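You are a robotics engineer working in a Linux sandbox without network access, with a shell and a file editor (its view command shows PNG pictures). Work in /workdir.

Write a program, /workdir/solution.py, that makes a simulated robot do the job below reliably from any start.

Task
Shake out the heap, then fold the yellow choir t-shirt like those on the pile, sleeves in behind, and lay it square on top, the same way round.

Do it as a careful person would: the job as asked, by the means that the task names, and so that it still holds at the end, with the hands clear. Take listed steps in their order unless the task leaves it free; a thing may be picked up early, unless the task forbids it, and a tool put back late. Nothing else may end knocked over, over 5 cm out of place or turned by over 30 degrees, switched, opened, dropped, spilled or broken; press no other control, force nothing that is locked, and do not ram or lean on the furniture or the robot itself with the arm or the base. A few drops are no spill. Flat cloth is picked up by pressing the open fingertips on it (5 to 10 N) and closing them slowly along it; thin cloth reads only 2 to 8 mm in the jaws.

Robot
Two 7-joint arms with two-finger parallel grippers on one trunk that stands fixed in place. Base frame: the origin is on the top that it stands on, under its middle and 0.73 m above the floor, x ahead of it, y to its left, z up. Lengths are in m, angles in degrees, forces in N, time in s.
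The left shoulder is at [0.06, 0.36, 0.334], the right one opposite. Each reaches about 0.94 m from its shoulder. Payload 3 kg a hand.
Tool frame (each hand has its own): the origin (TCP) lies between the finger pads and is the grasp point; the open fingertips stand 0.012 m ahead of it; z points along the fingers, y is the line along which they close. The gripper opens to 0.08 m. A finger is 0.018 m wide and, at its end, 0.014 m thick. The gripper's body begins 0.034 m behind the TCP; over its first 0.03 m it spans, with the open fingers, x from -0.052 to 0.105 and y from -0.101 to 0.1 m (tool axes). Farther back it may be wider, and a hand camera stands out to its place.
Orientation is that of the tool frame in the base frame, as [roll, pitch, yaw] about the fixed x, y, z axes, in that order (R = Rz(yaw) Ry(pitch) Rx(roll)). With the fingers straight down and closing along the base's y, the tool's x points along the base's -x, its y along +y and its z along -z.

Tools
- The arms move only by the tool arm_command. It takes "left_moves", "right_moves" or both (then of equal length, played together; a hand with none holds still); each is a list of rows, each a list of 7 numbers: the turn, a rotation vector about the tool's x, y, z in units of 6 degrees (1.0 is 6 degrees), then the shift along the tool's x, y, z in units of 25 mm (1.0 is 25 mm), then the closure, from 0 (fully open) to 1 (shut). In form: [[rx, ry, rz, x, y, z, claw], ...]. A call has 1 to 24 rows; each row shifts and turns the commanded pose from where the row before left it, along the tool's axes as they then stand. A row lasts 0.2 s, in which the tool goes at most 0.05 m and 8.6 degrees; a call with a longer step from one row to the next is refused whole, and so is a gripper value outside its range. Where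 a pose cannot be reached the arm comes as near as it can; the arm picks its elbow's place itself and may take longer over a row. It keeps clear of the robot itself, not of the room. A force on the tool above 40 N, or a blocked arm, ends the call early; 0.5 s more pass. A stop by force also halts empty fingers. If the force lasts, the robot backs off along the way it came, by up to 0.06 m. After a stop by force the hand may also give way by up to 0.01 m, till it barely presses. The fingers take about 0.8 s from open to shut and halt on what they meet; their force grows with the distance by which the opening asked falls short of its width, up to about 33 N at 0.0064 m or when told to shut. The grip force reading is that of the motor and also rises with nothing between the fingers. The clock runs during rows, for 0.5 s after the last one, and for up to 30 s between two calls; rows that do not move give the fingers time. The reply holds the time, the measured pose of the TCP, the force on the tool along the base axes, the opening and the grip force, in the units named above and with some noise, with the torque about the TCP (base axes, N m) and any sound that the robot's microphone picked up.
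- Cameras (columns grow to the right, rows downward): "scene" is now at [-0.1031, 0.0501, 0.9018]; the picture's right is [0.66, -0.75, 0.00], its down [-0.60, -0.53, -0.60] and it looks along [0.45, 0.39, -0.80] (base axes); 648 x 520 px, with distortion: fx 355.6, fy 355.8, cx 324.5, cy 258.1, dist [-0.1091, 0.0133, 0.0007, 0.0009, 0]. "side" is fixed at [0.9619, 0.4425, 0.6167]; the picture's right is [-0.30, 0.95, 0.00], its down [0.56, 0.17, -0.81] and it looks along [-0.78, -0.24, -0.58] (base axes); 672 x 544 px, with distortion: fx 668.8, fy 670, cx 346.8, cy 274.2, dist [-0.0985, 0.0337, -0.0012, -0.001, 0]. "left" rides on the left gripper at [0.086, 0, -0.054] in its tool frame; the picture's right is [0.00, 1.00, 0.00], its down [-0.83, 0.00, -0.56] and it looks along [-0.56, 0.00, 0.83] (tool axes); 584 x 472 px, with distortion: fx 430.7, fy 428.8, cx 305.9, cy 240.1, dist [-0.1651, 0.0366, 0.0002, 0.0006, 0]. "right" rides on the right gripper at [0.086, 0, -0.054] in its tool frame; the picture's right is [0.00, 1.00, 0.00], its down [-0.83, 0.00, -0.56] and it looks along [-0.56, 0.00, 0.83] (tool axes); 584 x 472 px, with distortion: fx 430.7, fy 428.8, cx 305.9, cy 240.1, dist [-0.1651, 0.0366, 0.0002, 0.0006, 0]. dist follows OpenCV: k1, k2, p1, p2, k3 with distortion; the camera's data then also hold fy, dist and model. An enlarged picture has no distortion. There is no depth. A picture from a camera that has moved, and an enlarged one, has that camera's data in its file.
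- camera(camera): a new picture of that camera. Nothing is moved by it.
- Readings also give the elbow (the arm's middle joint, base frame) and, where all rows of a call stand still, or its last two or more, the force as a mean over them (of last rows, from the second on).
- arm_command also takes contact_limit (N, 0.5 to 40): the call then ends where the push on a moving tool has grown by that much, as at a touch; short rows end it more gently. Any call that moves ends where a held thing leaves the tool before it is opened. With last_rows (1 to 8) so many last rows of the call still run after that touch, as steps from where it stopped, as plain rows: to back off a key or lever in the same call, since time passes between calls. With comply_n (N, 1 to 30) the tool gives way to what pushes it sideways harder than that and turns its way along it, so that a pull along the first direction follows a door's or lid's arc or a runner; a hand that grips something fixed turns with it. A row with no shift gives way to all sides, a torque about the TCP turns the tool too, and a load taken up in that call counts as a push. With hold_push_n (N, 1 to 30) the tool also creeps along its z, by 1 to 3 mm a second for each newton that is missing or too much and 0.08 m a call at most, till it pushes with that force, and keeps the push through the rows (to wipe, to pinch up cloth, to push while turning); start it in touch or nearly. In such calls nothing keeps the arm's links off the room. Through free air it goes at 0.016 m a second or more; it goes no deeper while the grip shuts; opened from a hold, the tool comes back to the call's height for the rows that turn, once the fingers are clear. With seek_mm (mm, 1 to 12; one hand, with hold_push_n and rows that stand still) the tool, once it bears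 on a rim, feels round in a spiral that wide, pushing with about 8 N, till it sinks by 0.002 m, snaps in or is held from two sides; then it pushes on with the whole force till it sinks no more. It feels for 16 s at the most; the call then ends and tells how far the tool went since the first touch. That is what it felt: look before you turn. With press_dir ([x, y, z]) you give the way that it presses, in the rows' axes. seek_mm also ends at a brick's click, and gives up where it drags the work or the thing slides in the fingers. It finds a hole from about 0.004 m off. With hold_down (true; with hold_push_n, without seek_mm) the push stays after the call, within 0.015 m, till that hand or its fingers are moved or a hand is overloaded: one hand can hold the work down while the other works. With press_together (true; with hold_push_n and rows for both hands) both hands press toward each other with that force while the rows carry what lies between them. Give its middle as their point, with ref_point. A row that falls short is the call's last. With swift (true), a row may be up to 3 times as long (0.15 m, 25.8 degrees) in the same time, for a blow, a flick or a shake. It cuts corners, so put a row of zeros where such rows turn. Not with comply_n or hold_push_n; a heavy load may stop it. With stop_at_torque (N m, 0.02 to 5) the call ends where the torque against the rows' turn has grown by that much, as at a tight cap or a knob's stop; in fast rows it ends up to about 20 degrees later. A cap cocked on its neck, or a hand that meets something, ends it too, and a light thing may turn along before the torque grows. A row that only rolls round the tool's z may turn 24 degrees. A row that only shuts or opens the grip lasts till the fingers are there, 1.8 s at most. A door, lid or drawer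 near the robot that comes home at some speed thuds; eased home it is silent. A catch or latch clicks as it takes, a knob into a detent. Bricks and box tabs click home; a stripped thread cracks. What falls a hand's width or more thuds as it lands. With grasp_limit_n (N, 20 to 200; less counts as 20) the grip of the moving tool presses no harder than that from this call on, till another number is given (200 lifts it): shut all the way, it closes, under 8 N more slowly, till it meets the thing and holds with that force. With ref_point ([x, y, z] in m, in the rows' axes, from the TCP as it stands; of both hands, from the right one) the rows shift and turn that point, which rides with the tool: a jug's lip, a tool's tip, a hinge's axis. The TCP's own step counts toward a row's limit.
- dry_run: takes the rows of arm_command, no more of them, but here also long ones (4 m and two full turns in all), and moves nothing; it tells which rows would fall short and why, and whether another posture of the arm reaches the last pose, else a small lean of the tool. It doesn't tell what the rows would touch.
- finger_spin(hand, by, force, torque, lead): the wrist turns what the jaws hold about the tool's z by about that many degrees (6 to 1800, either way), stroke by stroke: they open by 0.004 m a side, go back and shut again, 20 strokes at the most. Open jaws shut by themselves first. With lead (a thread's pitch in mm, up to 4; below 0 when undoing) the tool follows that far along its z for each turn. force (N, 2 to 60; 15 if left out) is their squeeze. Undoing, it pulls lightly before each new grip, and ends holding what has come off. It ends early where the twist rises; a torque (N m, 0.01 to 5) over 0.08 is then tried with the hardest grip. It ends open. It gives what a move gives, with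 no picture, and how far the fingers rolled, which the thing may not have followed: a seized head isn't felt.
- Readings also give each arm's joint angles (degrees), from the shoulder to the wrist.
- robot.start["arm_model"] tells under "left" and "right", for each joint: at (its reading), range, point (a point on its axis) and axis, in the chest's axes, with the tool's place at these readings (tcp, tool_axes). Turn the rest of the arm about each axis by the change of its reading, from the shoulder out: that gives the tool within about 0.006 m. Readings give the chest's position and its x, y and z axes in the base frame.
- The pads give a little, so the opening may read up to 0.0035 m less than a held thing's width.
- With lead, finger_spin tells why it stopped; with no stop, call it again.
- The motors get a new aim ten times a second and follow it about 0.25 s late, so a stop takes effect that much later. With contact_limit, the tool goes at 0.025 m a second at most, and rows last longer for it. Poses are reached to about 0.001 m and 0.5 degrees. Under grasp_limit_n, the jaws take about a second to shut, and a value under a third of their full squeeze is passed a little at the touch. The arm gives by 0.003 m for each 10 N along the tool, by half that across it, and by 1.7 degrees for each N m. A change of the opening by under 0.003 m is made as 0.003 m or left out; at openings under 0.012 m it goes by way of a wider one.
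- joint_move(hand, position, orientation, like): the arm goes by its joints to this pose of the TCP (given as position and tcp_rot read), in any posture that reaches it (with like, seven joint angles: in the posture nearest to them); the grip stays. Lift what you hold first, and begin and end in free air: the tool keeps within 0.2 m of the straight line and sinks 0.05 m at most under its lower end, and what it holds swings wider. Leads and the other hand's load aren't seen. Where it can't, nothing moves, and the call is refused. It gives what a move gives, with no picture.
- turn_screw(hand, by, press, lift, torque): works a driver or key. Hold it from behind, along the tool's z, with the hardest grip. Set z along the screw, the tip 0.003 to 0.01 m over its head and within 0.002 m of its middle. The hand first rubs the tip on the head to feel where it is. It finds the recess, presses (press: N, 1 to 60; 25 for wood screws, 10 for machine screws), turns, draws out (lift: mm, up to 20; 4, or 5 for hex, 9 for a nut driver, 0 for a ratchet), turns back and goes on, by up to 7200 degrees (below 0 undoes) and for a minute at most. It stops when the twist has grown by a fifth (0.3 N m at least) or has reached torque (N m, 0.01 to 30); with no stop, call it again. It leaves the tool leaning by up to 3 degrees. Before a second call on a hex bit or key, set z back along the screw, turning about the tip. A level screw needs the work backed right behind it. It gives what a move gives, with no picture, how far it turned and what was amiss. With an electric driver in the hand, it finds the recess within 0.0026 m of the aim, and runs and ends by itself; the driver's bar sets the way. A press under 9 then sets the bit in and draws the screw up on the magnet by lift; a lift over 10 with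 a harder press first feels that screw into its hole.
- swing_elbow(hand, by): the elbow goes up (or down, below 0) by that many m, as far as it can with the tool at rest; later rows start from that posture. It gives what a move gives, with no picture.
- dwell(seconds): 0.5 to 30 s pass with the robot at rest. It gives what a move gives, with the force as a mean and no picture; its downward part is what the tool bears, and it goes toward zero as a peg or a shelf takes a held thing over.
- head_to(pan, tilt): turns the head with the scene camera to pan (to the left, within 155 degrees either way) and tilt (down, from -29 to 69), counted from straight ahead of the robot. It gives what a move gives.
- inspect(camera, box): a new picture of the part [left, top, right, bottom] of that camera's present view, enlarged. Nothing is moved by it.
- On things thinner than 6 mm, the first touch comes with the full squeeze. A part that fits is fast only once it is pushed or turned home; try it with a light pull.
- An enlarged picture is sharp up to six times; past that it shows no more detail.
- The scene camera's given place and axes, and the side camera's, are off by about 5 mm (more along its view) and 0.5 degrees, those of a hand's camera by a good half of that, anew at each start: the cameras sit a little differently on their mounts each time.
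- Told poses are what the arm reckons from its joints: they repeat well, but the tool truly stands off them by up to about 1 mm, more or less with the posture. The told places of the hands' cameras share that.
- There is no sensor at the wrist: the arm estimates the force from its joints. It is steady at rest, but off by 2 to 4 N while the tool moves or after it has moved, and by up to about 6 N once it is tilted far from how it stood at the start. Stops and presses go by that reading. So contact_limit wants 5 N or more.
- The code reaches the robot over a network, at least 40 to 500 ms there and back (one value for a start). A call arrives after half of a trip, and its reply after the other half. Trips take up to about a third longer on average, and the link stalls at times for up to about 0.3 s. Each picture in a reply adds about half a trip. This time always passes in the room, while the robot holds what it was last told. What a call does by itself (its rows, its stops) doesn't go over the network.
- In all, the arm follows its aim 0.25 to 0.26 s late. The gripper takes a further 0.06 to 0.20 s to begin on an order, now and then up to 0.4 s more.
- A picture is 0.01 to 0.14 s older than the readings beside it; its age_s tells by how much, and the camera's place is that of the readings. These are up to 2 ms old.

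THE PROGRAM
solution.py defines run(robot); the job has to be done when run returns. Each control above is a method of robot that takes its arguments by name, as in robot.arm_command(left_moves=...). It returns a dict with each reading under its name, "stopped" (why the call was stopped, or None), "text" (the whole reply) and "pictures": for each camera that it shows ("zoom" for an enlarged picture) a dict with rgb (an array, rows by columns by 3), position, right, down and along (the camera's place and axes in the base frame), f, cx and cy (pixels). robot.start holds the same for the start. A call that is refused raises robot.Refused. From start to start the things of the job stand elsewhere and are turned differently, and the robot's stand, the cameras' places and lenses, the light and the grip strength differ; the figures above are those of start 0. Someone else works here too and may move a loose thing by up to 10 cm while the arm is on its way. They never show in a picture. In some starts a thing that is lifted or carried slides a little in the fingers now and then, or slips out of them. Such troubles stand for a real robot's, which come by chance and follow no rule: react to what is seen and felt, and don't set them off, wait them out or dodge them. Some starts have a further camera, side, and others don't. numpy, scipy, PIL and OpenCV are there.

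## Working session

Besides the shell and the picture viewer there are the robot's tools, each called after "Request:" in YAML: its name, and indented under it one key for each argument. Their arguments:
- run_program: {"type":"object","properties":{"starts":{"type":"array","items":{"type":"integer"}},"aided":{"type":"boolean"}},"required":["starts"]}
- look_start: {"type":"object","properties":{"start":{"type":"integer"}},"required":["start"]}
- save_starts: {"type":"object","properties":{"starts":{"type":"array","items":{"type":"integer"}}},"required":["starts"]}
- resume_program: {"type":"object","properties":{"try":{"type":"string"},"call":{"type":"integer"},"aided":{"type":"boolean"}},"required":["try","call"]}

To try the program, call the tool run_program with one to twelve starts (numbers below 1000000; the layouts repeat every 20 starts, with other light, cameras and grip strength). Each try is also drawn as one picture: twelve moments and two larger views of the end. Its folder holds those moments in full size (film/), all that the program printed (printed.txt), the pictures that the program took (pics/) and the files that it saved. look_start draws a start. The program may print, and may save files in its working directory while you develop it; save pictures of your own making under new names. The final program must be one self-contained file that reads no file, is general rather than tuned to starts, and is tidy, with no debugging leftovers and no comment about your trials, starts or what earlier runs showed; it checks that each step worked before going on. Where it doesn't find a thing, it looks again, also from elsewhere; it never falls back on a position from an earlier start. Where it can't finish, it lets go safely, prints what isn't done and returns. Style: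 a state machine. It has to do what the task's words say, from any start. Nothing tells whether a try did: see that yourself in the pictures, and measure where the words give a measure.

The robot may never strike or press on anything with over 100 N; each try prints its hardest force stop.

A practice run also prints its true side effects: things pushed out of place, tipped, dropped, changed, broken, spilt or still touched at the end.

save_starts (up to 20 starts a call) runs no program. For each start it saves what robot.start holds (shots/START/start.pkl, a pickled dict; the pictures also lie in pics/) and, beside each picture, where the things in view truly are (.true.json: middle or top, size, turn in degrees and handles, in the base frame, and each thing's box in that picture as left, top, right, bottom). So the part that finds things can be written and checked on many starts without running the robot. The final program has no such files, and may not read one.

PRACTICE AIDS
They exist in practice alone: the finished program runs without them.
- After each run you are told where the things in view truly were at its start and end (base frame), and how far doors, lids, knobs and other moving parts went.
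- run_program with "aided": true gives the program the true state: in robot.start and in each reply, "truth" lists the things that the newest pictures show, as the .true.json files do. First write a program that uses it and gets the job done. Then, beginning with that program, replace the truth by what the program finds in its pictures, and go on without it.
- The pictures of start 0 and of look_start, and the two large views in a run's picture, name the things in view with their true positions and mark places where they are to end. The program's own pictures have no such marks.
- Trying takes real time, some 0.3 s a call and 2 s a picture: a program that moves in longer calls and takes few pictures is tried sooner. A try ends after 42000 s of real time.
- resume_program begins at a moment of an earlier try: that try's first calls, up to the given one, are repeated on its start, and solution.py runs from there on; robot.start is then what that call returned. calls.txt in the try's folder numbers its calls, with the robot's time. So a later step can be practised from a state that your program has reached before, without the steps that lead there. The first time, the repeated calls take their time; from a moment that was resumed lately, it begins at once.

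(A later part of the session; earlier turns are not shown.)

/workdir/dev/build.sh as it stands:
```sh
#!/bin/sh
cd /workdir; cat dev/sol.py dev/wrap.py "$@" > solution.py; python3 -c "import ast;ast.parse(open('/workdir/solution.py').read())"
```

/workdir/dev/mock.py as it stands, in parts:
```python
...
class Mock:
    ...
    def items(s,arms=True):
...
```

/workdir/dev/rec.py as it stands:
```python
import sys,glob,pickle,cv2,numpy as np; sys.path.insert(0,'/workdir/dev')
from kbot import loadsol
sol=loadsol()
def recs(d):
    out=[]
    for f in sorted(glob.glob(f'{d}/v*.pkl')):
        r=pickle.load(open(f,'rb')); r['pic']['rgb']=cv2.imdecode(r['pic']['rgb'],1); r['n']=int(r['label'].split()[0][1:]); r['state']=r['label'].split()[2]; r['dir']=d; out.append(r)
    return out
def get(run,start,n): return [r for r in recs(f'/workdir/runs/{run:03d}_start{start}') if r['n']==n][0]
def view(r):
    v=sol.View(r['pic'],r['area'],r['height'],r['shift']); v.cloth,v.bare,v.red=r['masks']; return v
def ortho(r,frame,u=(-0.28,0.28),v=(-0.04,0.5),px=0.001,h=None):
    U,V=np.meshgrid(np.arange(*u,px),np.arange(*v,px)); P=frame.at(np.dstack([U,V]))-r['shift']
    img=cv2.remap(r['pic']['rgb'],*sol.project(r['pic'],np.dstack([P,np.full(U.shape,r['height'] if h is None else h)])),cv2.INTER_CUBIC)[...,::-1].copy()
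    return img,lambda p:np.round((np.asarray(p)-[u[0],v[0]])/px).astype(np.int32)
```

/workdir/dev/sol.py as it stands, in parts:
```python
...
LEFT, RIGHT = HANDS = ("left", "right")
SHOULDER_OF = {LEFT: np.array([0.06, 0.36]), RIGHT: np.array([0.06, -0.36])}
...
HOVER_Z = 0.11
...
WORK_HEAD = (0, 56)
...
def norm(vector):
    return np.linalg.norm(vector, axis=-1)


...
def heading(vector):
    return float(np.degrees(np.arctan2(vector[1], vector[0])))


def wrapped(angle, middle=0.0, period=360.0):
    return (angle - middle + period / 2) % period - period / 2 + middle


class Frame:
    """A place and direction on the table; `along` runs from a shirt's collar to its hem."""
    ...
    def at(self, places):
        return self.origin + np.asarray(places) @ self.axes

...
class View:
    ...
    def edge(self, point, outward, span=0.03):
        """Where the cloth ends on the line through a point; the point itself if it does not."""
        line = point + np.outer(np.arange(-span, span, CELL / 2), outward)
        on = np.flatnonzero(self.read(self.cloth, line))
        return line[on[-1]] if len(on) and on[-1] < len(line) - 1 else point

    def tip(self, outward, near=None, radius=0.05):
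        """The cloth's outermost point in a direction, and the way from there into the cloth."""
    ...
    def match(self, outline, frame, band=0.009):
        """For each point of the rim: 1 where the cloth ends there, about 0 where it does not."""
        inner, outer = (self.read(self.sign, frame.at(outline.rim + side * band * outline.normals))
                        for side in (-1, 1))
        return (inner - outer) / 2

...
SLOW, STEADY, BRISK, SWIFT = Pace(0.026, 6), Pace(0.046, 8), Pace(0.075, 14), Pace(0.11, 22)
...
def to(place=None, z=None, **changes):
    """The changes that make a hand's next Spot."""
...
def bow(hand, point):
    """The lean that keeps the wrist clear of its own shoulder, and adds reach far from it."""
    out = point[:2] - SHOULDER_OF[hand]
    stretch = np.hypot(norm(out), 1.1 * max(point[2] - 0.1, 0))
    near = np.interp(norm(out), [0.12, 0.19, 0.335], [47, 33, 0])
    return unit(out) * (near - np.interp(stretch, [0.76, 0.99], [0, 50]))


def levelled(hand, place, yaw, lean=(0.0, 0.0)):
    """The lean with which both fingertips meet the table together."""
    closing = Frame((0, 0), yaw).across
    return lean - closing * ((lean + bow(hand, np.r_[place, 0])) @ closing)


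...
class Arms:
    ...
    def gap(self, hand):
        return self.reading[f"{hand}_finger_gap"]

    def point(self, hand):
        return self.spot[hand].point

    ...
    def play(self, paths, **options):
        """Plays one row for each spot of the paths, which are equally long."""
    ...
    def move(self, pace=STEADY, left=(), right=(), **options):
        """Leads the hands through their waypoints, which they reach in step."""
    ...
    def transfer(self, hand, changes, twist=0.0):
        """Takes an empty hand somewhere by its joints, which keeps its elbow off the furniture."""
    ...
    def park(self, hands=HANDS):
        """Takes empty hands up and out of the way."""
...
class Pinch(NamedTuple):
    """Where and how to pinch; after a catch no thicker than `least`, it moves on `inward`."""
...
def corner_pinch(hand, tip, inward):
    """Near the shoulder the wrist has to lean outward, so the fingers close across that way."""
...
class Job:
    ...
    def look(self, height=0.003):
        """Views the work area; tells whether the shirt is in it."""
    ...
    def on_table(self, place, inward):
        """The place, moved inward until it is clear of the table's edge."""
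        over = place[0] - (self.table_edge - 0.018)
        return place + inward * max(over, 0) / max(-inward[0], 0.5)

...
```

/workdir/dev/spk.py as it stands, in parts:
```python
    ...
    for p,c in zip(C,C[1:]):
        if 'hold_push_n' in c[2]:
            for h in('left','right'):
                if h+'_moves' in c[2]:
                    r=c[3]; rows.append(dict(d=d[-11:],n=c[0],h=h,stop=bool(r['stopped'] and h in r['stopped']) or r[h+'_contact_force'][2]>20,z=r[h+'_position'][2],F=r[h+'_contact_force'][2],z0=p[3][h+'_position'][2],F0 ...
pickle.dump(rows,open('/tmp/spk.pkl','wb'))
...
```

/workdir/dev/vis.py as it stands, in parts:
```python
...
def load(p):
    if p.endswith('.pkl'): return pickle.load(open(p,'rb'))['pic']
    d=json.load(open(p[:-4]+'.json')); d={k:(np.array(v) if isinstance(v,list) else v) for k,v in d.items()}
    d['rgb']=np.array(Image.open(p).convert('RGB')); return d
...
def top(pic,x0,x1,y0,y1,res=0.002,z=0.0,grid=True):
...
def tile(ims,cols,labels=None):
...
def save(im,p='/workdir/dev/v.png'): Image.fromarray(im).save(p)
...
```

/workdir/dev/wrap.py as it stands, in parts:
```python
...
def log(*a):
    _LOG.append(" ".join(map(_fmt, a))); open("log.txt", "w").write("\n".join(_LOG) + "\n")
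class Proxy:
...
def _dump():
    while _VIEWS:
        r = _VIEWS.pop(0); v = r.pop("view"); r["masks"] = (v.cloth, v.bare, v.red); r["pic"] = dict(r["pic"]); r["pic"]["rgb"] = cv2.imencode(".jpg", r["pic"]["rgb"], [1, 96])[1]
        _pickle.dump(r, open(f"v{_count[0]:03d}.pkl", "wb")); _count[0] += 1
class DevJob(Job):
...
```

View /workdir/dev/v.png

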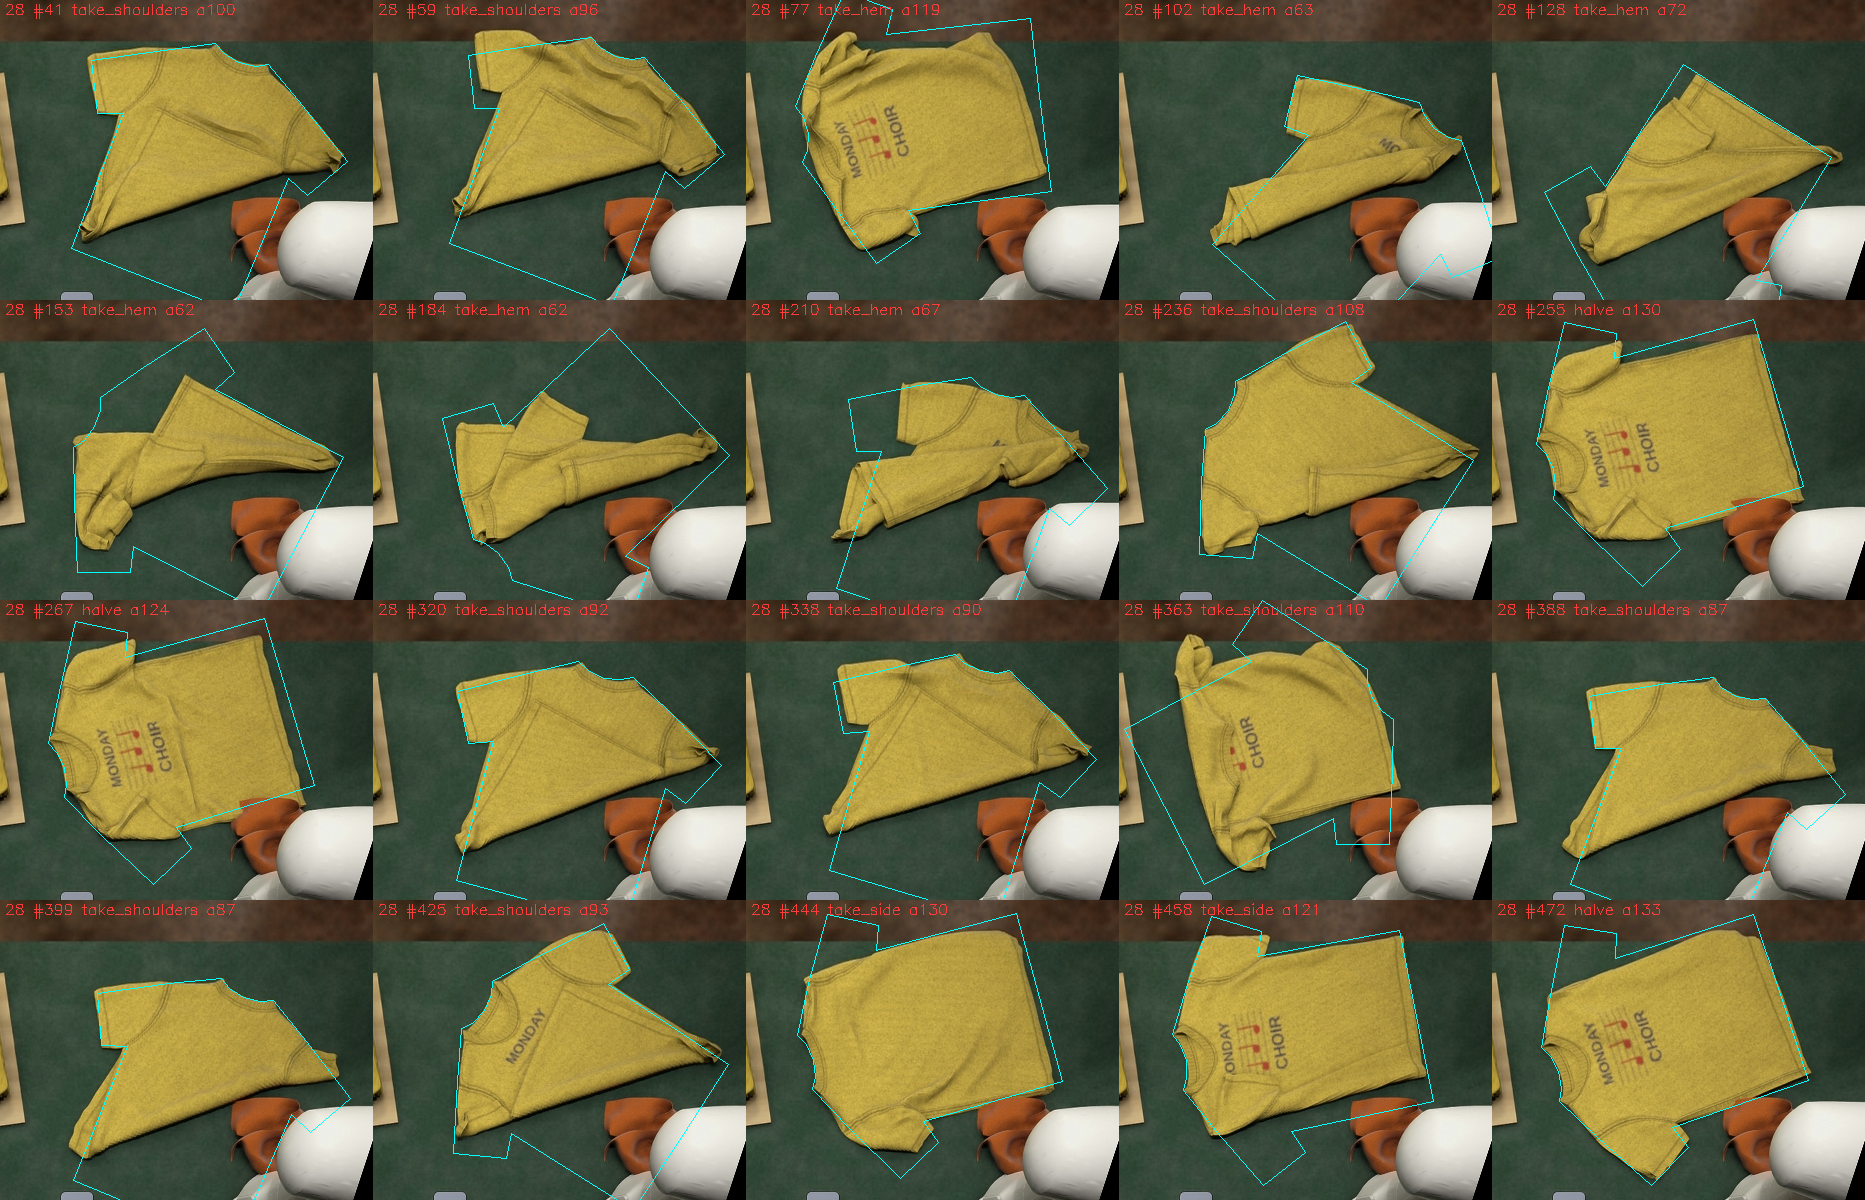

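```bash
cd /workdir; cat > dev/extra.py <<'E'
def run(robot):
    global _P
    _P = Proxy(robot); _P.state = "exp"
    job = DevJob(_P); job.pile = Frame((0.331, 0.225), 9.5); job.shift = np.array((-0.004, -0.002)); job.head = WORK_HEAD; job.table_edge = 0.54
    arms = job.arms; shirt = Frame((0.518, -0.298), 158.5); line = wrapped(heading(-shirt.across), 90)
    def jig(gaps, rock, **o):
        paths = {}
        for hand, steps in gaps.items():
            s = arms.spot[hand]; d = np.r_[Frame((0, 0), s.yaw).along, 0] * 0.0012
            paths[hand] = [s._replace(point=s.point + d * ((k + 1) % 2), gap=g) if rock == "shift" else s._replace(yaw=s.yaw + 1.0 * ((k + 1) % 2), gap=g) for k, g in enumerate(steps)]
        arms.play(paths, **o)
    for name, depth, hold, rock in (("D", 0.0135, None, "yaw"), ("B", 0.017, 7, "yaw"), ("F", 0.012, None, "yaw"), ("E", 0.017, 4, "yaw"), ("C", 0.0135, None, "shift"), ("G", 0.015, None, "yaw"), ("A", 0.017, 7, "shift")):
        arms.park(); job.look(); view = job.view
        for k, (u, v) in enumerate(((0.095, 0.03), (0.135, 0.05), (0.175, 0.07), (None, None))):
            P = {}
            if u:
                for hand, side, yaw in ((LEFT, -1, line - 180), (RIGHT, 1, line)):
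                    rim = view.edge(shirt.at((side * u, v)), -shirt.along, 0.035)
                    P[hand] = Pinch(job.on_table(rim + 0.012 * shirt.along, shirt.along), yaw, shirt.along)
            else:
                P[RIGHT] = corner_pinch(RIGHT, *view.tip(np.array([-0.3, -0.95])))
            try:
                if k == 0: arms.transfer(RIGHT, to(P[RIGHT].place, HOVER_Z, yaw=P[RIGHT].yaw), 0)
                arms.move(SWIFT, **{h: [to(p.place, 0.06, yaw=p.yaw, lean=(0, 0), gap=p.gap)] for h, p in P.items()})
                F0 = {h: arms.reading[h + "_contact_force"][2] for h in P}
                ways, Z = {}, {}
                for h, p in P.items():
                    lean = levelled(h, p.place, p.yaw, p.lean); tilt = norm(lean + bow(h, np.r_[p.place, 0]))
                    Z[h] = z = depth + 0.007 * np.sin(np.radians(tilt))
                    ways[h] = [to(p.place, 0.036, lean=lean)] + [to(p.place, z + d) for d in ((0.004, 0) if hold else (0.007, 0.004, 0.002, 0))]
                arms.move(**ways)
                pre = {h: (arms.point(h)[2], arms.reading[h + "_contact_force"][2]) for h in P}
                stop = ""
                try: jig({h: p.gap * np.r_[[1, 1] if hold else [], np.linspace(1, 0, 5), 0, 0] for h, p in P.items()}, rock, **({"hold_push_n": hold} if hold else {}))
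                except Overload as e: stop = str(e)[:90]
                post = {h: (arms.point(h)[2], arms.reading[h + "_contact_force"][2], arms.gap(h)) for h in P}
                try: arms.move(**{h: [to(arms.point(h), 0.035)] for h in P})
                except Overload as e: stop += " LIFT " + str(e)[:90]
                for h in P: log("RES", name, k, h, "r%.2f cmd %.1f F0 %.1f | z %.1f F %.1f | z %.1f F %.1f g %.1f | g %.1f" % (norm(P[h].place - SHOULDER_OF[h]), Z[h] * 1e3, F0[h], pre[h][0] * 1e3, pre[h][1], post[h][0] * 1e3, post[h][1], post[h][2] * 1e3, arms.gap(h) * 1e3), stop if h == RIGHT else "")
                arms.move(**{h: [to(P[h].place, 0.024), to(P[h].place, 0.023, gap=0.034), to(P[h].place, 0.024), to(P[h].place, 0.025), to(P[h].place, 0.026), to(P[h].place, 0.06)] for h in P})
            except Trouble as e:
                log("RES", name, k, "trouble", e); arms.move(**{h: [to(arms.point(h), 0.06, gap=0.034)] for h in P})
        _dump()
    arms.park(); job.look(); _dump()
E
sh dev/build.sh dev/extra.py; cat dev/mrun.py | head -30
```

```text
import sys,time,os,shutil,io,contextlib,importlib.util,traceback; os.environ['OPENBLAS_NUM_THREADS']='1'; sys.path.insert(0,'/workdir/dev')
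from free import *
import cv2; cv2.setNumThreads(1)
def go(spec):
    n,seed,kw=spec; d=f'/tmp/m/r{n}_{seed}'; shutil.rmtree(d,ignore_errors=True); os.makedirs(d); os.chdir(d)
    sp=importlib.util.spec_from_file_location('sol','/workdir/solution.py'); sol=importlib.util.module_from_spec(sp); sp.loader.exec_module(sol)
    kw=dict(kw); sol.TIME_LIMIT=kw.pop('limit',300); flat=kw.pop('flat',None); m=Mock(n,seed,heap=flat is None,**kw)
    if flat is not None:
        ymax=min(0.03,m.pc[1]-0.16); m.c.flat([0.30-0.21*ymax,ymax],-80,up=bool(flat)); m.idle(0.5); sol.DevJob.take_heap=lambda j,f=sol.DevJob.take_heap:f(j) if j.head else j.assess
    m.begin(); t=time.time(); out=io.StringIO()
    say=m.say
    def say2(*a):
        k=len(m.warn); say(*a)
        if len(m.warn)>k: sol.log('   !!',*a)
    m.say=say2; step=sol.DevJob.step
    def step2(job,state):
        try: pickle.dump((m,{k:v for k,v in job.__dict__.items() if k in('head','shift','table_edge','print_up','relays','holds')},job.pile and (job.pile.origin,job.pile.angle),job.shirt and (job.shirt.origin,job.shirt.angle)),open(f's_{state.__name__}.pkl','wb')) if 0 else 0
        finally: return step(job,state)
    with contextlib.redirect_stdout(out):
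        try: sol.run(m)
        except Exception: traceback.print_exc(file=out)
    m.mat=lambda u,v:Free.mat(m,u,v); sc=Free.score(m)
    for k,e in enumerate(([0,0,1.5],[0.7,-1,0.6])): cv2.imwrite(f'x{k} {sc if k==0 else ""}.png',m.view(v3(m.pc,0.05)+e,v3(m.pc,0.05),f=1300,w=310,h=310)[...,::-1])
    st=[l.split()[1] for l in open('log.txt') if l.startswith('==')]
    return f'--- {n},{seed} t={m.t:.0f} real={time.time()-t:.0f} {sc}\n'+' '.join(st)+'\n'+out.getvalue()[-1500:]
if __name__=='__main__':
    kw=eval(sys.argv[2]) if len(sys.argv)>2 else {}
    with Pool(2,maxtasksperchild=1) as p:
        for r in p.imap(go,[(n,s,kw) for n,s in eval(sys.argv[1])]): print(r,flush=True)
```

Request:
resume_program:
  try: "022_start28"
  call: 41

```text
start 28: the program ran to its end; ended at 380 s after 176 calls; force stops 1, the hardest at 47 N; side effects: none; picture: runs/023_start28/film.png
truly, at the start (base frame, m): yellow choir t-shirt middle [0.42, 0.464, 0.033], its own corners (two of the hem, then the upper outer ends) [[0.485, 0.467, 0.002], [0.429, 0.469, 0.001], [0.392, 0.562, 0.001], [0.477, 0.387, 0.006]], the middle of its top edge [0.338, 0.47, 0.002], 20% lying open; folded choir t-shirt middle [0.335, 0.221, 0.037], turned 98.0 degrees; folded choir t-shirt middle [0.332, 0.214, 0.016], turned 97.0 degrees; shirt board middle [0.336, 0.22, 0.003], turned 98.0 degrees
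truly, at the end (base frame, m): yellow choir t-shirt middle [0.462, -0.286, -0.004], its own corners (two of the hem, then the upper outer ends) [[0.557, -0.268, 0.004], [0.433, -0.044, 0.018], [0.551, -0.203, -0.14], [0.318, -0.492, 0.009]], the middle of its top edge [0.554, -0.421, -0.003], 51% lying open; folded choir t-shirt middle [0.335, 0.221, 0.037], turned 98.0 degrees; folded choir t-shirt middle [0.332, 0.214, 0.016], turned 97.0 degrees; shirt board middle [0.336, 0.22, 0.003], turned 98.0 degrees
```

```bash
cd /workdir; grep "RES\|TROUBLE" runs/023_start28/log.txt | cut -c1-220; tail -2 runs/023_start28/log.txt | cut -c1-200
```

```text
RES D 0 left r0.72 cmd 13.5 F0 1.4 | z 14.8 F 4.0 | z 14.9 F 4.0 g 3.0 | g 3.0 
RES D 0 right r0.39 cmd 13.5 F0 -1.9 | z 14.2 F 8.2 | z 14.4 F 1.7 g 2.2 | g 2.2 
RES D 1 left r0.69 cmd 13.5 F0 0.1 | z 15.1 F 3.7 | z 14.9 F 6.0 g 3.3 | g 3.3 
RES D 1 right r0.36 cmd 13.5 F0 -2.3 | z 15.0 F 0.8 | z 14.2 F 14.6 g 3.7 | g 3.7 
RES D 2 left r0.66 cmd 13.5 F0 0.5 | z 14.9 F 5.5 | z 15.0 F 4.3 g 3.3 | g 3.3 
RES D 2 right r0.33 cmd 13.5 F0 -1.1 | z 14.8 F 5.4 | z 15.0 F 1.9 g 3.0 | g 3.0 
RES D 3 right r0.29 cmd 14.8 F0 -1.5 | z 15.4 F 2.4 | z 15.4 F 2.1 g 2.6 | g 2.6 
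RES B 0 left r0.72 cmd 17.0 F0 0.9 | z 17.1 F 1.3 | z 15.0 F 6.8 g 4.1 | g 4.1 
RES B 0 right r0.40 cmd 17.0 F0 -1.9 | z 17.0 F -1.2 | z 14.5 F 6.3 g 3.0 | g 3.0 
RES B 1 left r0.69 cmd 17.0 F0 0.8 | z 16.9 F 0.4 | z 15.0 F 7.5 g 4.1 | g 4.1 
RES B 1 right r0.37 cmd 17.0 F0 -2.4 | z 16.9 F -1.2 | z 14.5 F 13.1 g 3.7 | g 3.7 
RES B 2 left r0.66 cmd 17.0 F0 -0.3 | z 17.1 F 0.9 | z 14.9 F 5.5 g 3.3 | g 3.3 
RES B 2 right r0.35 cmd 17.0 F0 -0.7 | z 16.9 F 0.2 | z 14.3 F 9.0 g 3.7 | g 3.7 
RES B 3 right r0.31 cmd 17.6 F0 -1.1 | z 17.6 F -2.1 | z 14.5 F 17.9 g 2.2 | g 2.2 
RES F 0 left r0.72 cmd 12.0 F0 0.8 | z 14.8 F 6.9 | z 14.9 F 6.1 g 3.3 | g 3.3 
RES F 0 right r0.38 cmd 12.0 F0 -0.8 | z 15.0 F 0.8 | z 14.8 F 7.7 g 3.0 | g 3.0 
RES F 1 left r0.69 cmd 12.0 F0 0.1 | z 14.9 F 6.0 | z 15.4 F 3.6 g 3.0 | g 3.0 
RES F 1 right r0.35 cmd 12.0 F0 -1.3 | z 14.5 F 4.8 | z 14.8 F 3.5 g 3.0 | g 3.0 stopped in row 7 (right hand): the force on the tool passed its limit at 47 N (the reading
RES F 2 left r0.66 cmd 12.0 F0 0.0 | z 14.8 F 7.3 | z 14.8 F 6.4 g 3.3 | g 3.3 
RES F 2 right r0.33 cmd 12.0 F0 -0.1 | z 14.6 F 5.9 | z 14.6 F 9.8 g 3.3 | g 3.3 
RES F 3 right r0.34 cmd 12.0 F0 -0.9 | z 14.3 F 3.7 | z 14.4 F 6.2 g 2.2 | g 2.2 
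RES E 0 left r0.72 cmd 17.0 F0 0.1 | z 17.1 F 1.6 | z 15.6 F 3.5 g 2.6 | g 2.6 
RES E 0 right r0.38 cmd 17.0 F0 -1.7 | z 16.7 F -0.5 | z 14.9 F 4.1 g 4.4 | g 2.6 
RES E 1 left r0.69 cmd 17.0 F0 0.5 | z 16.2 F 1.2 | z 15.1 F 4.1 g 3.0 | g 3.0 
RES E 1 right r0.35 cmd 17.0 F0 -0.5 | z 16.2 F -0.1 | z 15.6 F 4.1 g 4.4 | g 4.4 
RES E 2 left r0.66 cmd 17.0 F0 -0.6 | z 16.2 F -0.1 | z 14.9 F 4.5 g 2.2 | g 2.2 
RES E 2 right r0.33 cmd 17.0 F0 -1.6 | z 17.3 F -0.1 | z 14.9 F 2.8 g 4.1 | g 4.1 
RES E 3 right r0.34 cmd 17.0 F0 -0.8 | z 17.0 F -0.7 | z 14.5 F 5.6 g 0.0 | g 0.0 
RES C 0 left r0.72 cmd 13.5 F0 -1.1 | z 16.4 F 5.4 | z 16.5 F 6.5 g 4.4 | g 3.0 
RES C 0 right r0.38 cmd 13.5 F0 -0.3 | z 15.0 F 3.7 | z 15.1 F 3.2 g 3.0 | g 3.0 
RES C 1 left r0.69 cmd 13.5 F0 0.3 | z 15.1 F 3.0 | z 15.1 F 2.9 g 2.6 | g 2.6 
RES C 1 right r0.35 cmd 13.5 F0 -0.9 | z 15.4 F 2.8 | z 15.3 F 4.5 g 2.6 | g 2.6 
RES C 2 left r0.66 cmd 13.5 F0 0.9 | z 14.2 F 0.7 | z 14.0 F 0.4 g 0.0 | g 0.0 
RES C 2 right r0.33 cmd 13.5 F0 -1.1 | z 14.7 F 3.5 | z 14.7 F 2.3 g 4.4 | g 4.4 
RES C 3 right r0.32 cmd 13.9 F0 -2.1 | z 15.1 F 1.4 | z 15.1 F 2.2 g 0.0 | g 0.0  LIFT stopped in row 1 (right hand): the held thing left the tool; the commanded pose is now the
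RES G 0 left r0.72 cmd 15.0 F0 -0.2 | z 16.7 F 5.0 | z 16.5 F 4.9 g 2.2 | g 2.2 
RES G 0 right r0.38 cmd 15.0 F0 -1.5 | z 15.8 F 1.4 | z 15.8 F 0.1 g 2.6 | g 2.6 
RES G 1 left r0.69 cmd 15.0 F0 0.4 | z 15.7 F 1.2 | z 16.1 F 3.0 g 3.0 | g 3.0 
RES G 1 right r0.35 cmd 15.0 F0 -1.1 | z 16.1 F 3.0 | z 16.3 F 2.4 g 5.6 | g 5.2 
RES G 2 left r0.64 cmd 15.0 F0 0.8 | z 14.7 F 0.0 | z 14.4 F 0.9 g 0.0 | g 0.0 
RES G 2 right r0.33 cmd 15.0 F0 -1.0 | z 15.1 F 2.0 | z 15.5 F 1.7 g 5.9 | g 5.9 
RES G 3 right r0.31 cmd 15.7 F0 -2.6 | z 16.3 F -1.4 | z 16.2 F -0.3 g 2.2 | g 2.2 
RES A 0 left r0.72 cmd 17.0 F0 0.6 | z 17.7 F 1.6 | z 16.7 F 7.2 g 2.6 | g 2.6 
RES A 0 right r0.38 cmd 17.0 F0 -1.0 | z 17.5 F -0.1 | z 16.1 F 6.0 g 5.6 | g 2.2 
RES A 1 left r0.69 cmd 17.0 F0 0.3 | z 16.9 F 0.5 | z 15.0 F 6.5 g 3.3 | g 3.0 
RES A 1 right r0.35 cmd 17.0 F0 -0.7 | z 16.6 F 0.9 | z 15.9 F 8.2 g 4.1 | g 4.1 
RES A 2 left r0.64 cmd 17.0 F0 0.4 | z 17.3 F 0.0 | z 12.6 F 5.7 g 0.0 | g 0.0 
RES A 2 right r0.33 cmd 17.0 F0 0.2 | z 17.7 F -1.3 | z 16.0 F 1.7 g 4.8 | g 4.8 
RES A 3 right r0.31 cmd 17.8 F0 -1.8 | z 18.6 F -0.8 | z 15.8 F 0.7 g 2.2 | g 2.2 
  #175 t=379.5 r=3653 j | r0 [0.42, -0.55, 0.25] F[-0.3, 1.1, -1.4] g34.0 e0.03,-0.39 q3=-22
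    look True area 0.071 edge 0.54 shift [-0.004, -0.002]
```

```bash
cd /workdir; python - <<'E'
import pickle,numpy as np
from scipy.spatial.transform import Rotation as Ro
R=pickle.load(open('/tmp/spk.pkl','rb'))
for h in('left','right'):
  for lo,hi in((0,3),(3,10),(10,20),(20,27),(27,45)):
    z=[r['z']*1e3 for r in R if r['h']==h and not r['stop'] and lo<=np.degrees(np.arccos(Ro.from_euler('xyz',r['rot'],degrees=True).apply([0,0,-1])[2]))<hi]
    if z: print(h,lo,hi,len(z),np.percentile(z,[0,5,25,50,75,95,100]).round(1))
print([ (r['d'][-2:],round(r['z']*1e3,1),r['F0'],r['F']) for r in R if r['h']=='right' and r['nr']>=11 and abs(abs(r['rot'][2])-0)<30 and r['z']>0.0165][:40])
E
cat dev/chk_half.py | head -30; python dev/chk_half.py 022
```

```text
left 0 3 201 [13.8 14.1 14.7 15.4 16.4 18.1 20.8]
left 3 10 11 [15.3 15.3 15.6 15.8 16.  16.7 17. ]
left 10 20 78 [13.5 14.1 15.7 16.2 16.9 18.5 18.9]
left 20 27 18 [17.  17.  17.4 18.  18.5 19.  19.9]
right 0 3 165 [13.8 14.4 14.8 15.4 16.7 18.  20.3]
right 3 10 23 [14.6 14.7 15.4 16.  16.5 17.8 18. ]
right 10 20 28 [14.8 15.4 15.7 15.9 16.3 16.9 16.9]
right 20 27 14 [16.5 16.8 17.  17.2 17.5 18.4 19.2]
right 27 45 15 [17.  17.1 17.2 17.5 17.6 17.9 18.1]
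[('22', 16.9, 1.6, 8.3), ('33', 18.0, 0.5, 5.8), ('38', 17.2, 2.2, 7.4), ('20', 16.8, -0.1, 6.2), ('29', 17.1, 3.3, 6.2), ('30', 17.0, 1.7, 11.6), ('30', 17.0, 1.4, 6.3), ('30', 17.1, 2.1, 8.1), ('32', 17.2, 0.6, 7.6), ('21', 17.5, 1.2, 6.5), ('23', 17.2, 2.6, 6.5), ('26', 16.8, 0.7, 8.0), ('28', 16.8, -1.8, 7.5), ('31', 18.0, 0.5, 9.8), ('34', 18.7, 4.6, 5.9), ('35', 17.7, -0.4, 6.8), ('45', 17.7, 0.3, 5.7), ('47', 17.5, 0.9, 7.5), ('50', 17.2, 2.9, 7.0)]
import sys,re; sys.path.insert(0,'/workdir/dev')
from rec import *
from vis import top,tile,save
F=sol.Frame; ims=[];labs=[]
for d in [x for a in sys.argv[1:] for x in sorted(glob.glob(f'/workdir/runs/{a}_start*'))]:
    C=pickle.load(open(d+'/calls.pkl','rb'))
    for r in recs(d):
        if r['state']!='take_fold' or r['area'][0][0]!=0.06: continue
        L=open(d+'/log.txt').read(); n0=[int(m) for m in re.findall(r"== take_fold after #(\d+)",L) if int(m)<r['n']]
        if not n0: continue
        rd=[c for c in C if c[0]==n0[-1]][0][3]; end=(np.array(rd['left_position'][:2])+rd['right_position'][:2])/2
        job=sol.Job.__new__(sol.Job); job.view=v=view(r); job.shirt=F(end-(0.225,0),0)
        try: length=job.fit_halved()
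        except Exception as e: print(d,e); continue
        s=job.shirt; sh=s.local(v.edge(s.at((-0.1,0.025)),-s.along))[1]
        cl=s.local(v.points[v.cloth]); band=cl[(cl[:,1]>length-0.03)&(cl[:,1]<length-0.01)]
        print(d[-11:],r['n'],f'len {length*1000:.0f} ang {s.angle:.1f} sh {sh*1000:.0f} seams {v.seam(s,-1):.1f} {v.seam(s,1):.1f} sides',(band[:,0].min()*1000).round(),(band[:,0].max()*1000).round())
        im,px=ortho(r,s,(-0.28,0.28),(-0.03,0.29),0.0011)
        for u in(-0.085,0.085): cv2.line(im,px((u,0)),px((u,length)),(255,0,0),1)
        for vv in(0,length): cv2.line(im,px((-0.1,vv)),px((0.1,vv)),(255,0,0),1)
        cv2.circle(im,px((-0.085,length-0.013)),4,(0,0,255)); cv2.circle(im,px((-0.085,np.clip(sh+0.02,0.036,0.06))),4,(0,0,255))
        ims.append(im); labs.append(d[-11:]+f" {r['n']}")
save(tile(ims,3,labs))
022_start21 73 len 232 ang 2.2 sh 25 seams 5.4 2.2 sides -171.0 172.0
022_start23 262 len 243 ang -3.1 sh 29 seams 6.2 2.1 sides -164.0 157.0
022_start23 434 len 247 ang 0.1 sh 25 seams 3.2 2.3 sides -172.0 124.0
022_start26 102 len 233 ang -0.0 sh 28 seams 2.5 2.4 sides -157.0 147.0
022_start28 280 len 227 ang 4.2 sh 17 seams 18.8 3.5 sides -167.0 157.0
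022_start28 484 len 239 ang 0.9 sh 27 seams 2.3 3.3 sides -162.0 152.0
022_start31 294 len 230 ang 1.2 sh 25 seams 3.0 2.9 sides -167.0 138.0
022_start34 102 len 226 ang 1.9 sh 30 seams 2.4 2.2 sides -158.0 153.0
022_start35 202 len 211 ang -2.4 sh 20 seams 24.1 2.1 sides -141.0 178.0
022_start35 291 len 226 ang -0.2 sh 22 seams 2.3 2.3 sides -169.0 151.0
022_start45 150 len 233 ang 1.9 sh 17 seams 2.4 2.6 sides -171.0 149.0
022_start47 357 len 242 ang 0.4 sh 35 seams 2.5 2.3 sides -165.0 155.0
022_start50 126 len 235 ang 2.7 sh 29 seams 3.5 2.3 sides -163.0 154.0
022_start56 180 len 224 ang 1.1 sh 16 seams 5.8 2.5 sides -166.0 160.0
```

View /workdir/dev/v.png

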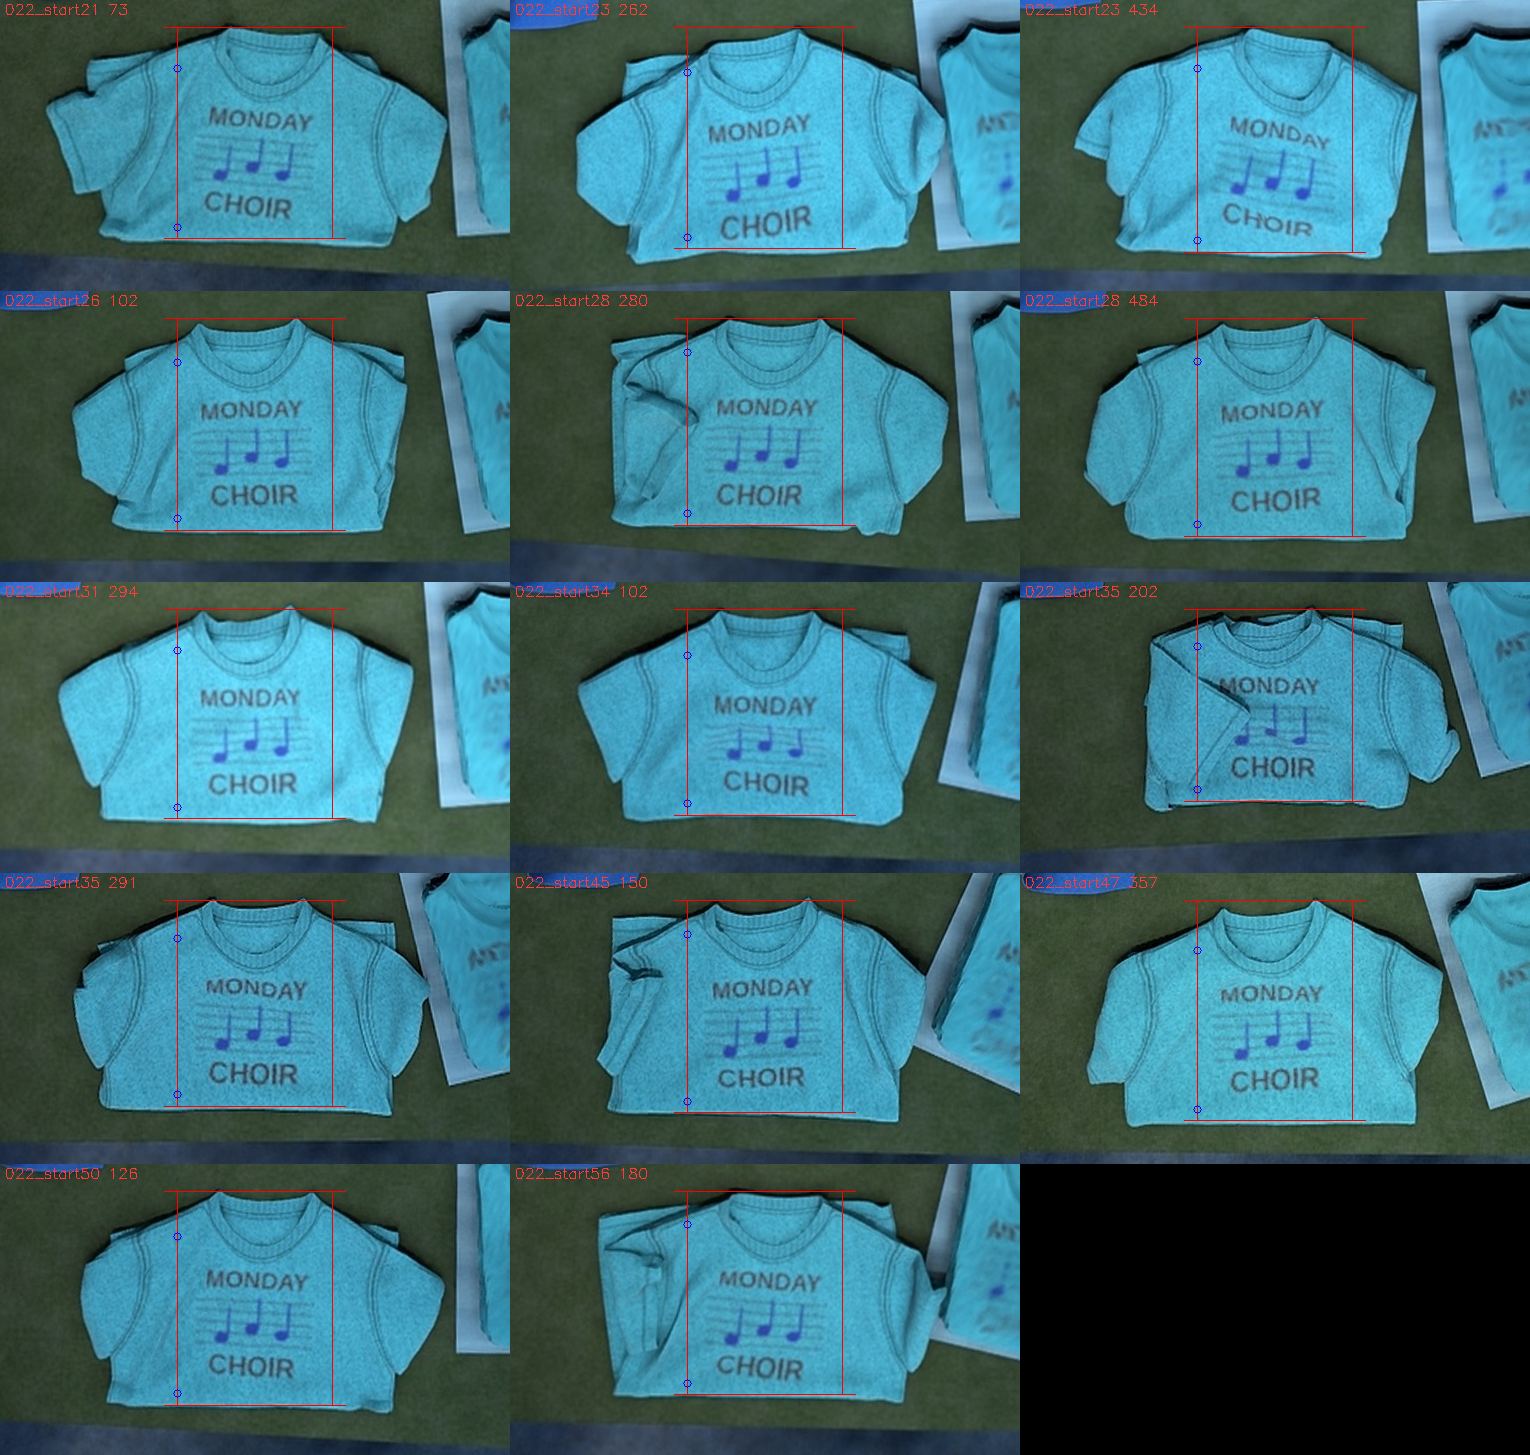

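```bash
cd /workdir; cat > dev/after.py <<'E'
import sys,re; sys.path.insert(0,'/workdir/dev')
from rec import *
from vis import top,tile,save
F=sol.Frame; ims=[];labs=[]; res=0.0020
px=lambda p:(int((0.14-p[1])/res),int((0.62-p[0])/res))
want=sys.argv[1]
for d in [x for a in sys.argv[2:] for x in sorted(glob.glob(f'/workdir/runs/{a}_start*' if '_' not in a else f'/workdir/runs/{a}'))]:
    S=[(m[1],int(m[2])) for l in open(d+'/log.txt') if (m:=re.match(r'== (\w+) after #(\d+)',l))]
    for r in recs(d):
        if r['state']!='assess' or r['area'][0][0]!=0.06: continue
        i=max(k for k,(s,n) in enumerate(S) if s=='assess' and n<r['n'])
        if S[i-1][0]!=want: continue
        im=top(r['pic'],0.12,0.62,-0.5,0.14,res=res,z=0.003,grid=False)
        for f in r['frames'][-1:]: cv2.polylines(im,[np.array([px(p-r['shift']) for p in f])],True,(0,255,255),1)
        ims.append(im); labs.append(d[-2:]+f" #{r['n']} {S[i-2][0][-6:]}>{S[i+1][0] if i+1<len(S) else ''}")
print(len(ims)); save(tile(ims,6,labs))
E
python dev/after.py lay_by_shoulders 022
```

```text
29
```

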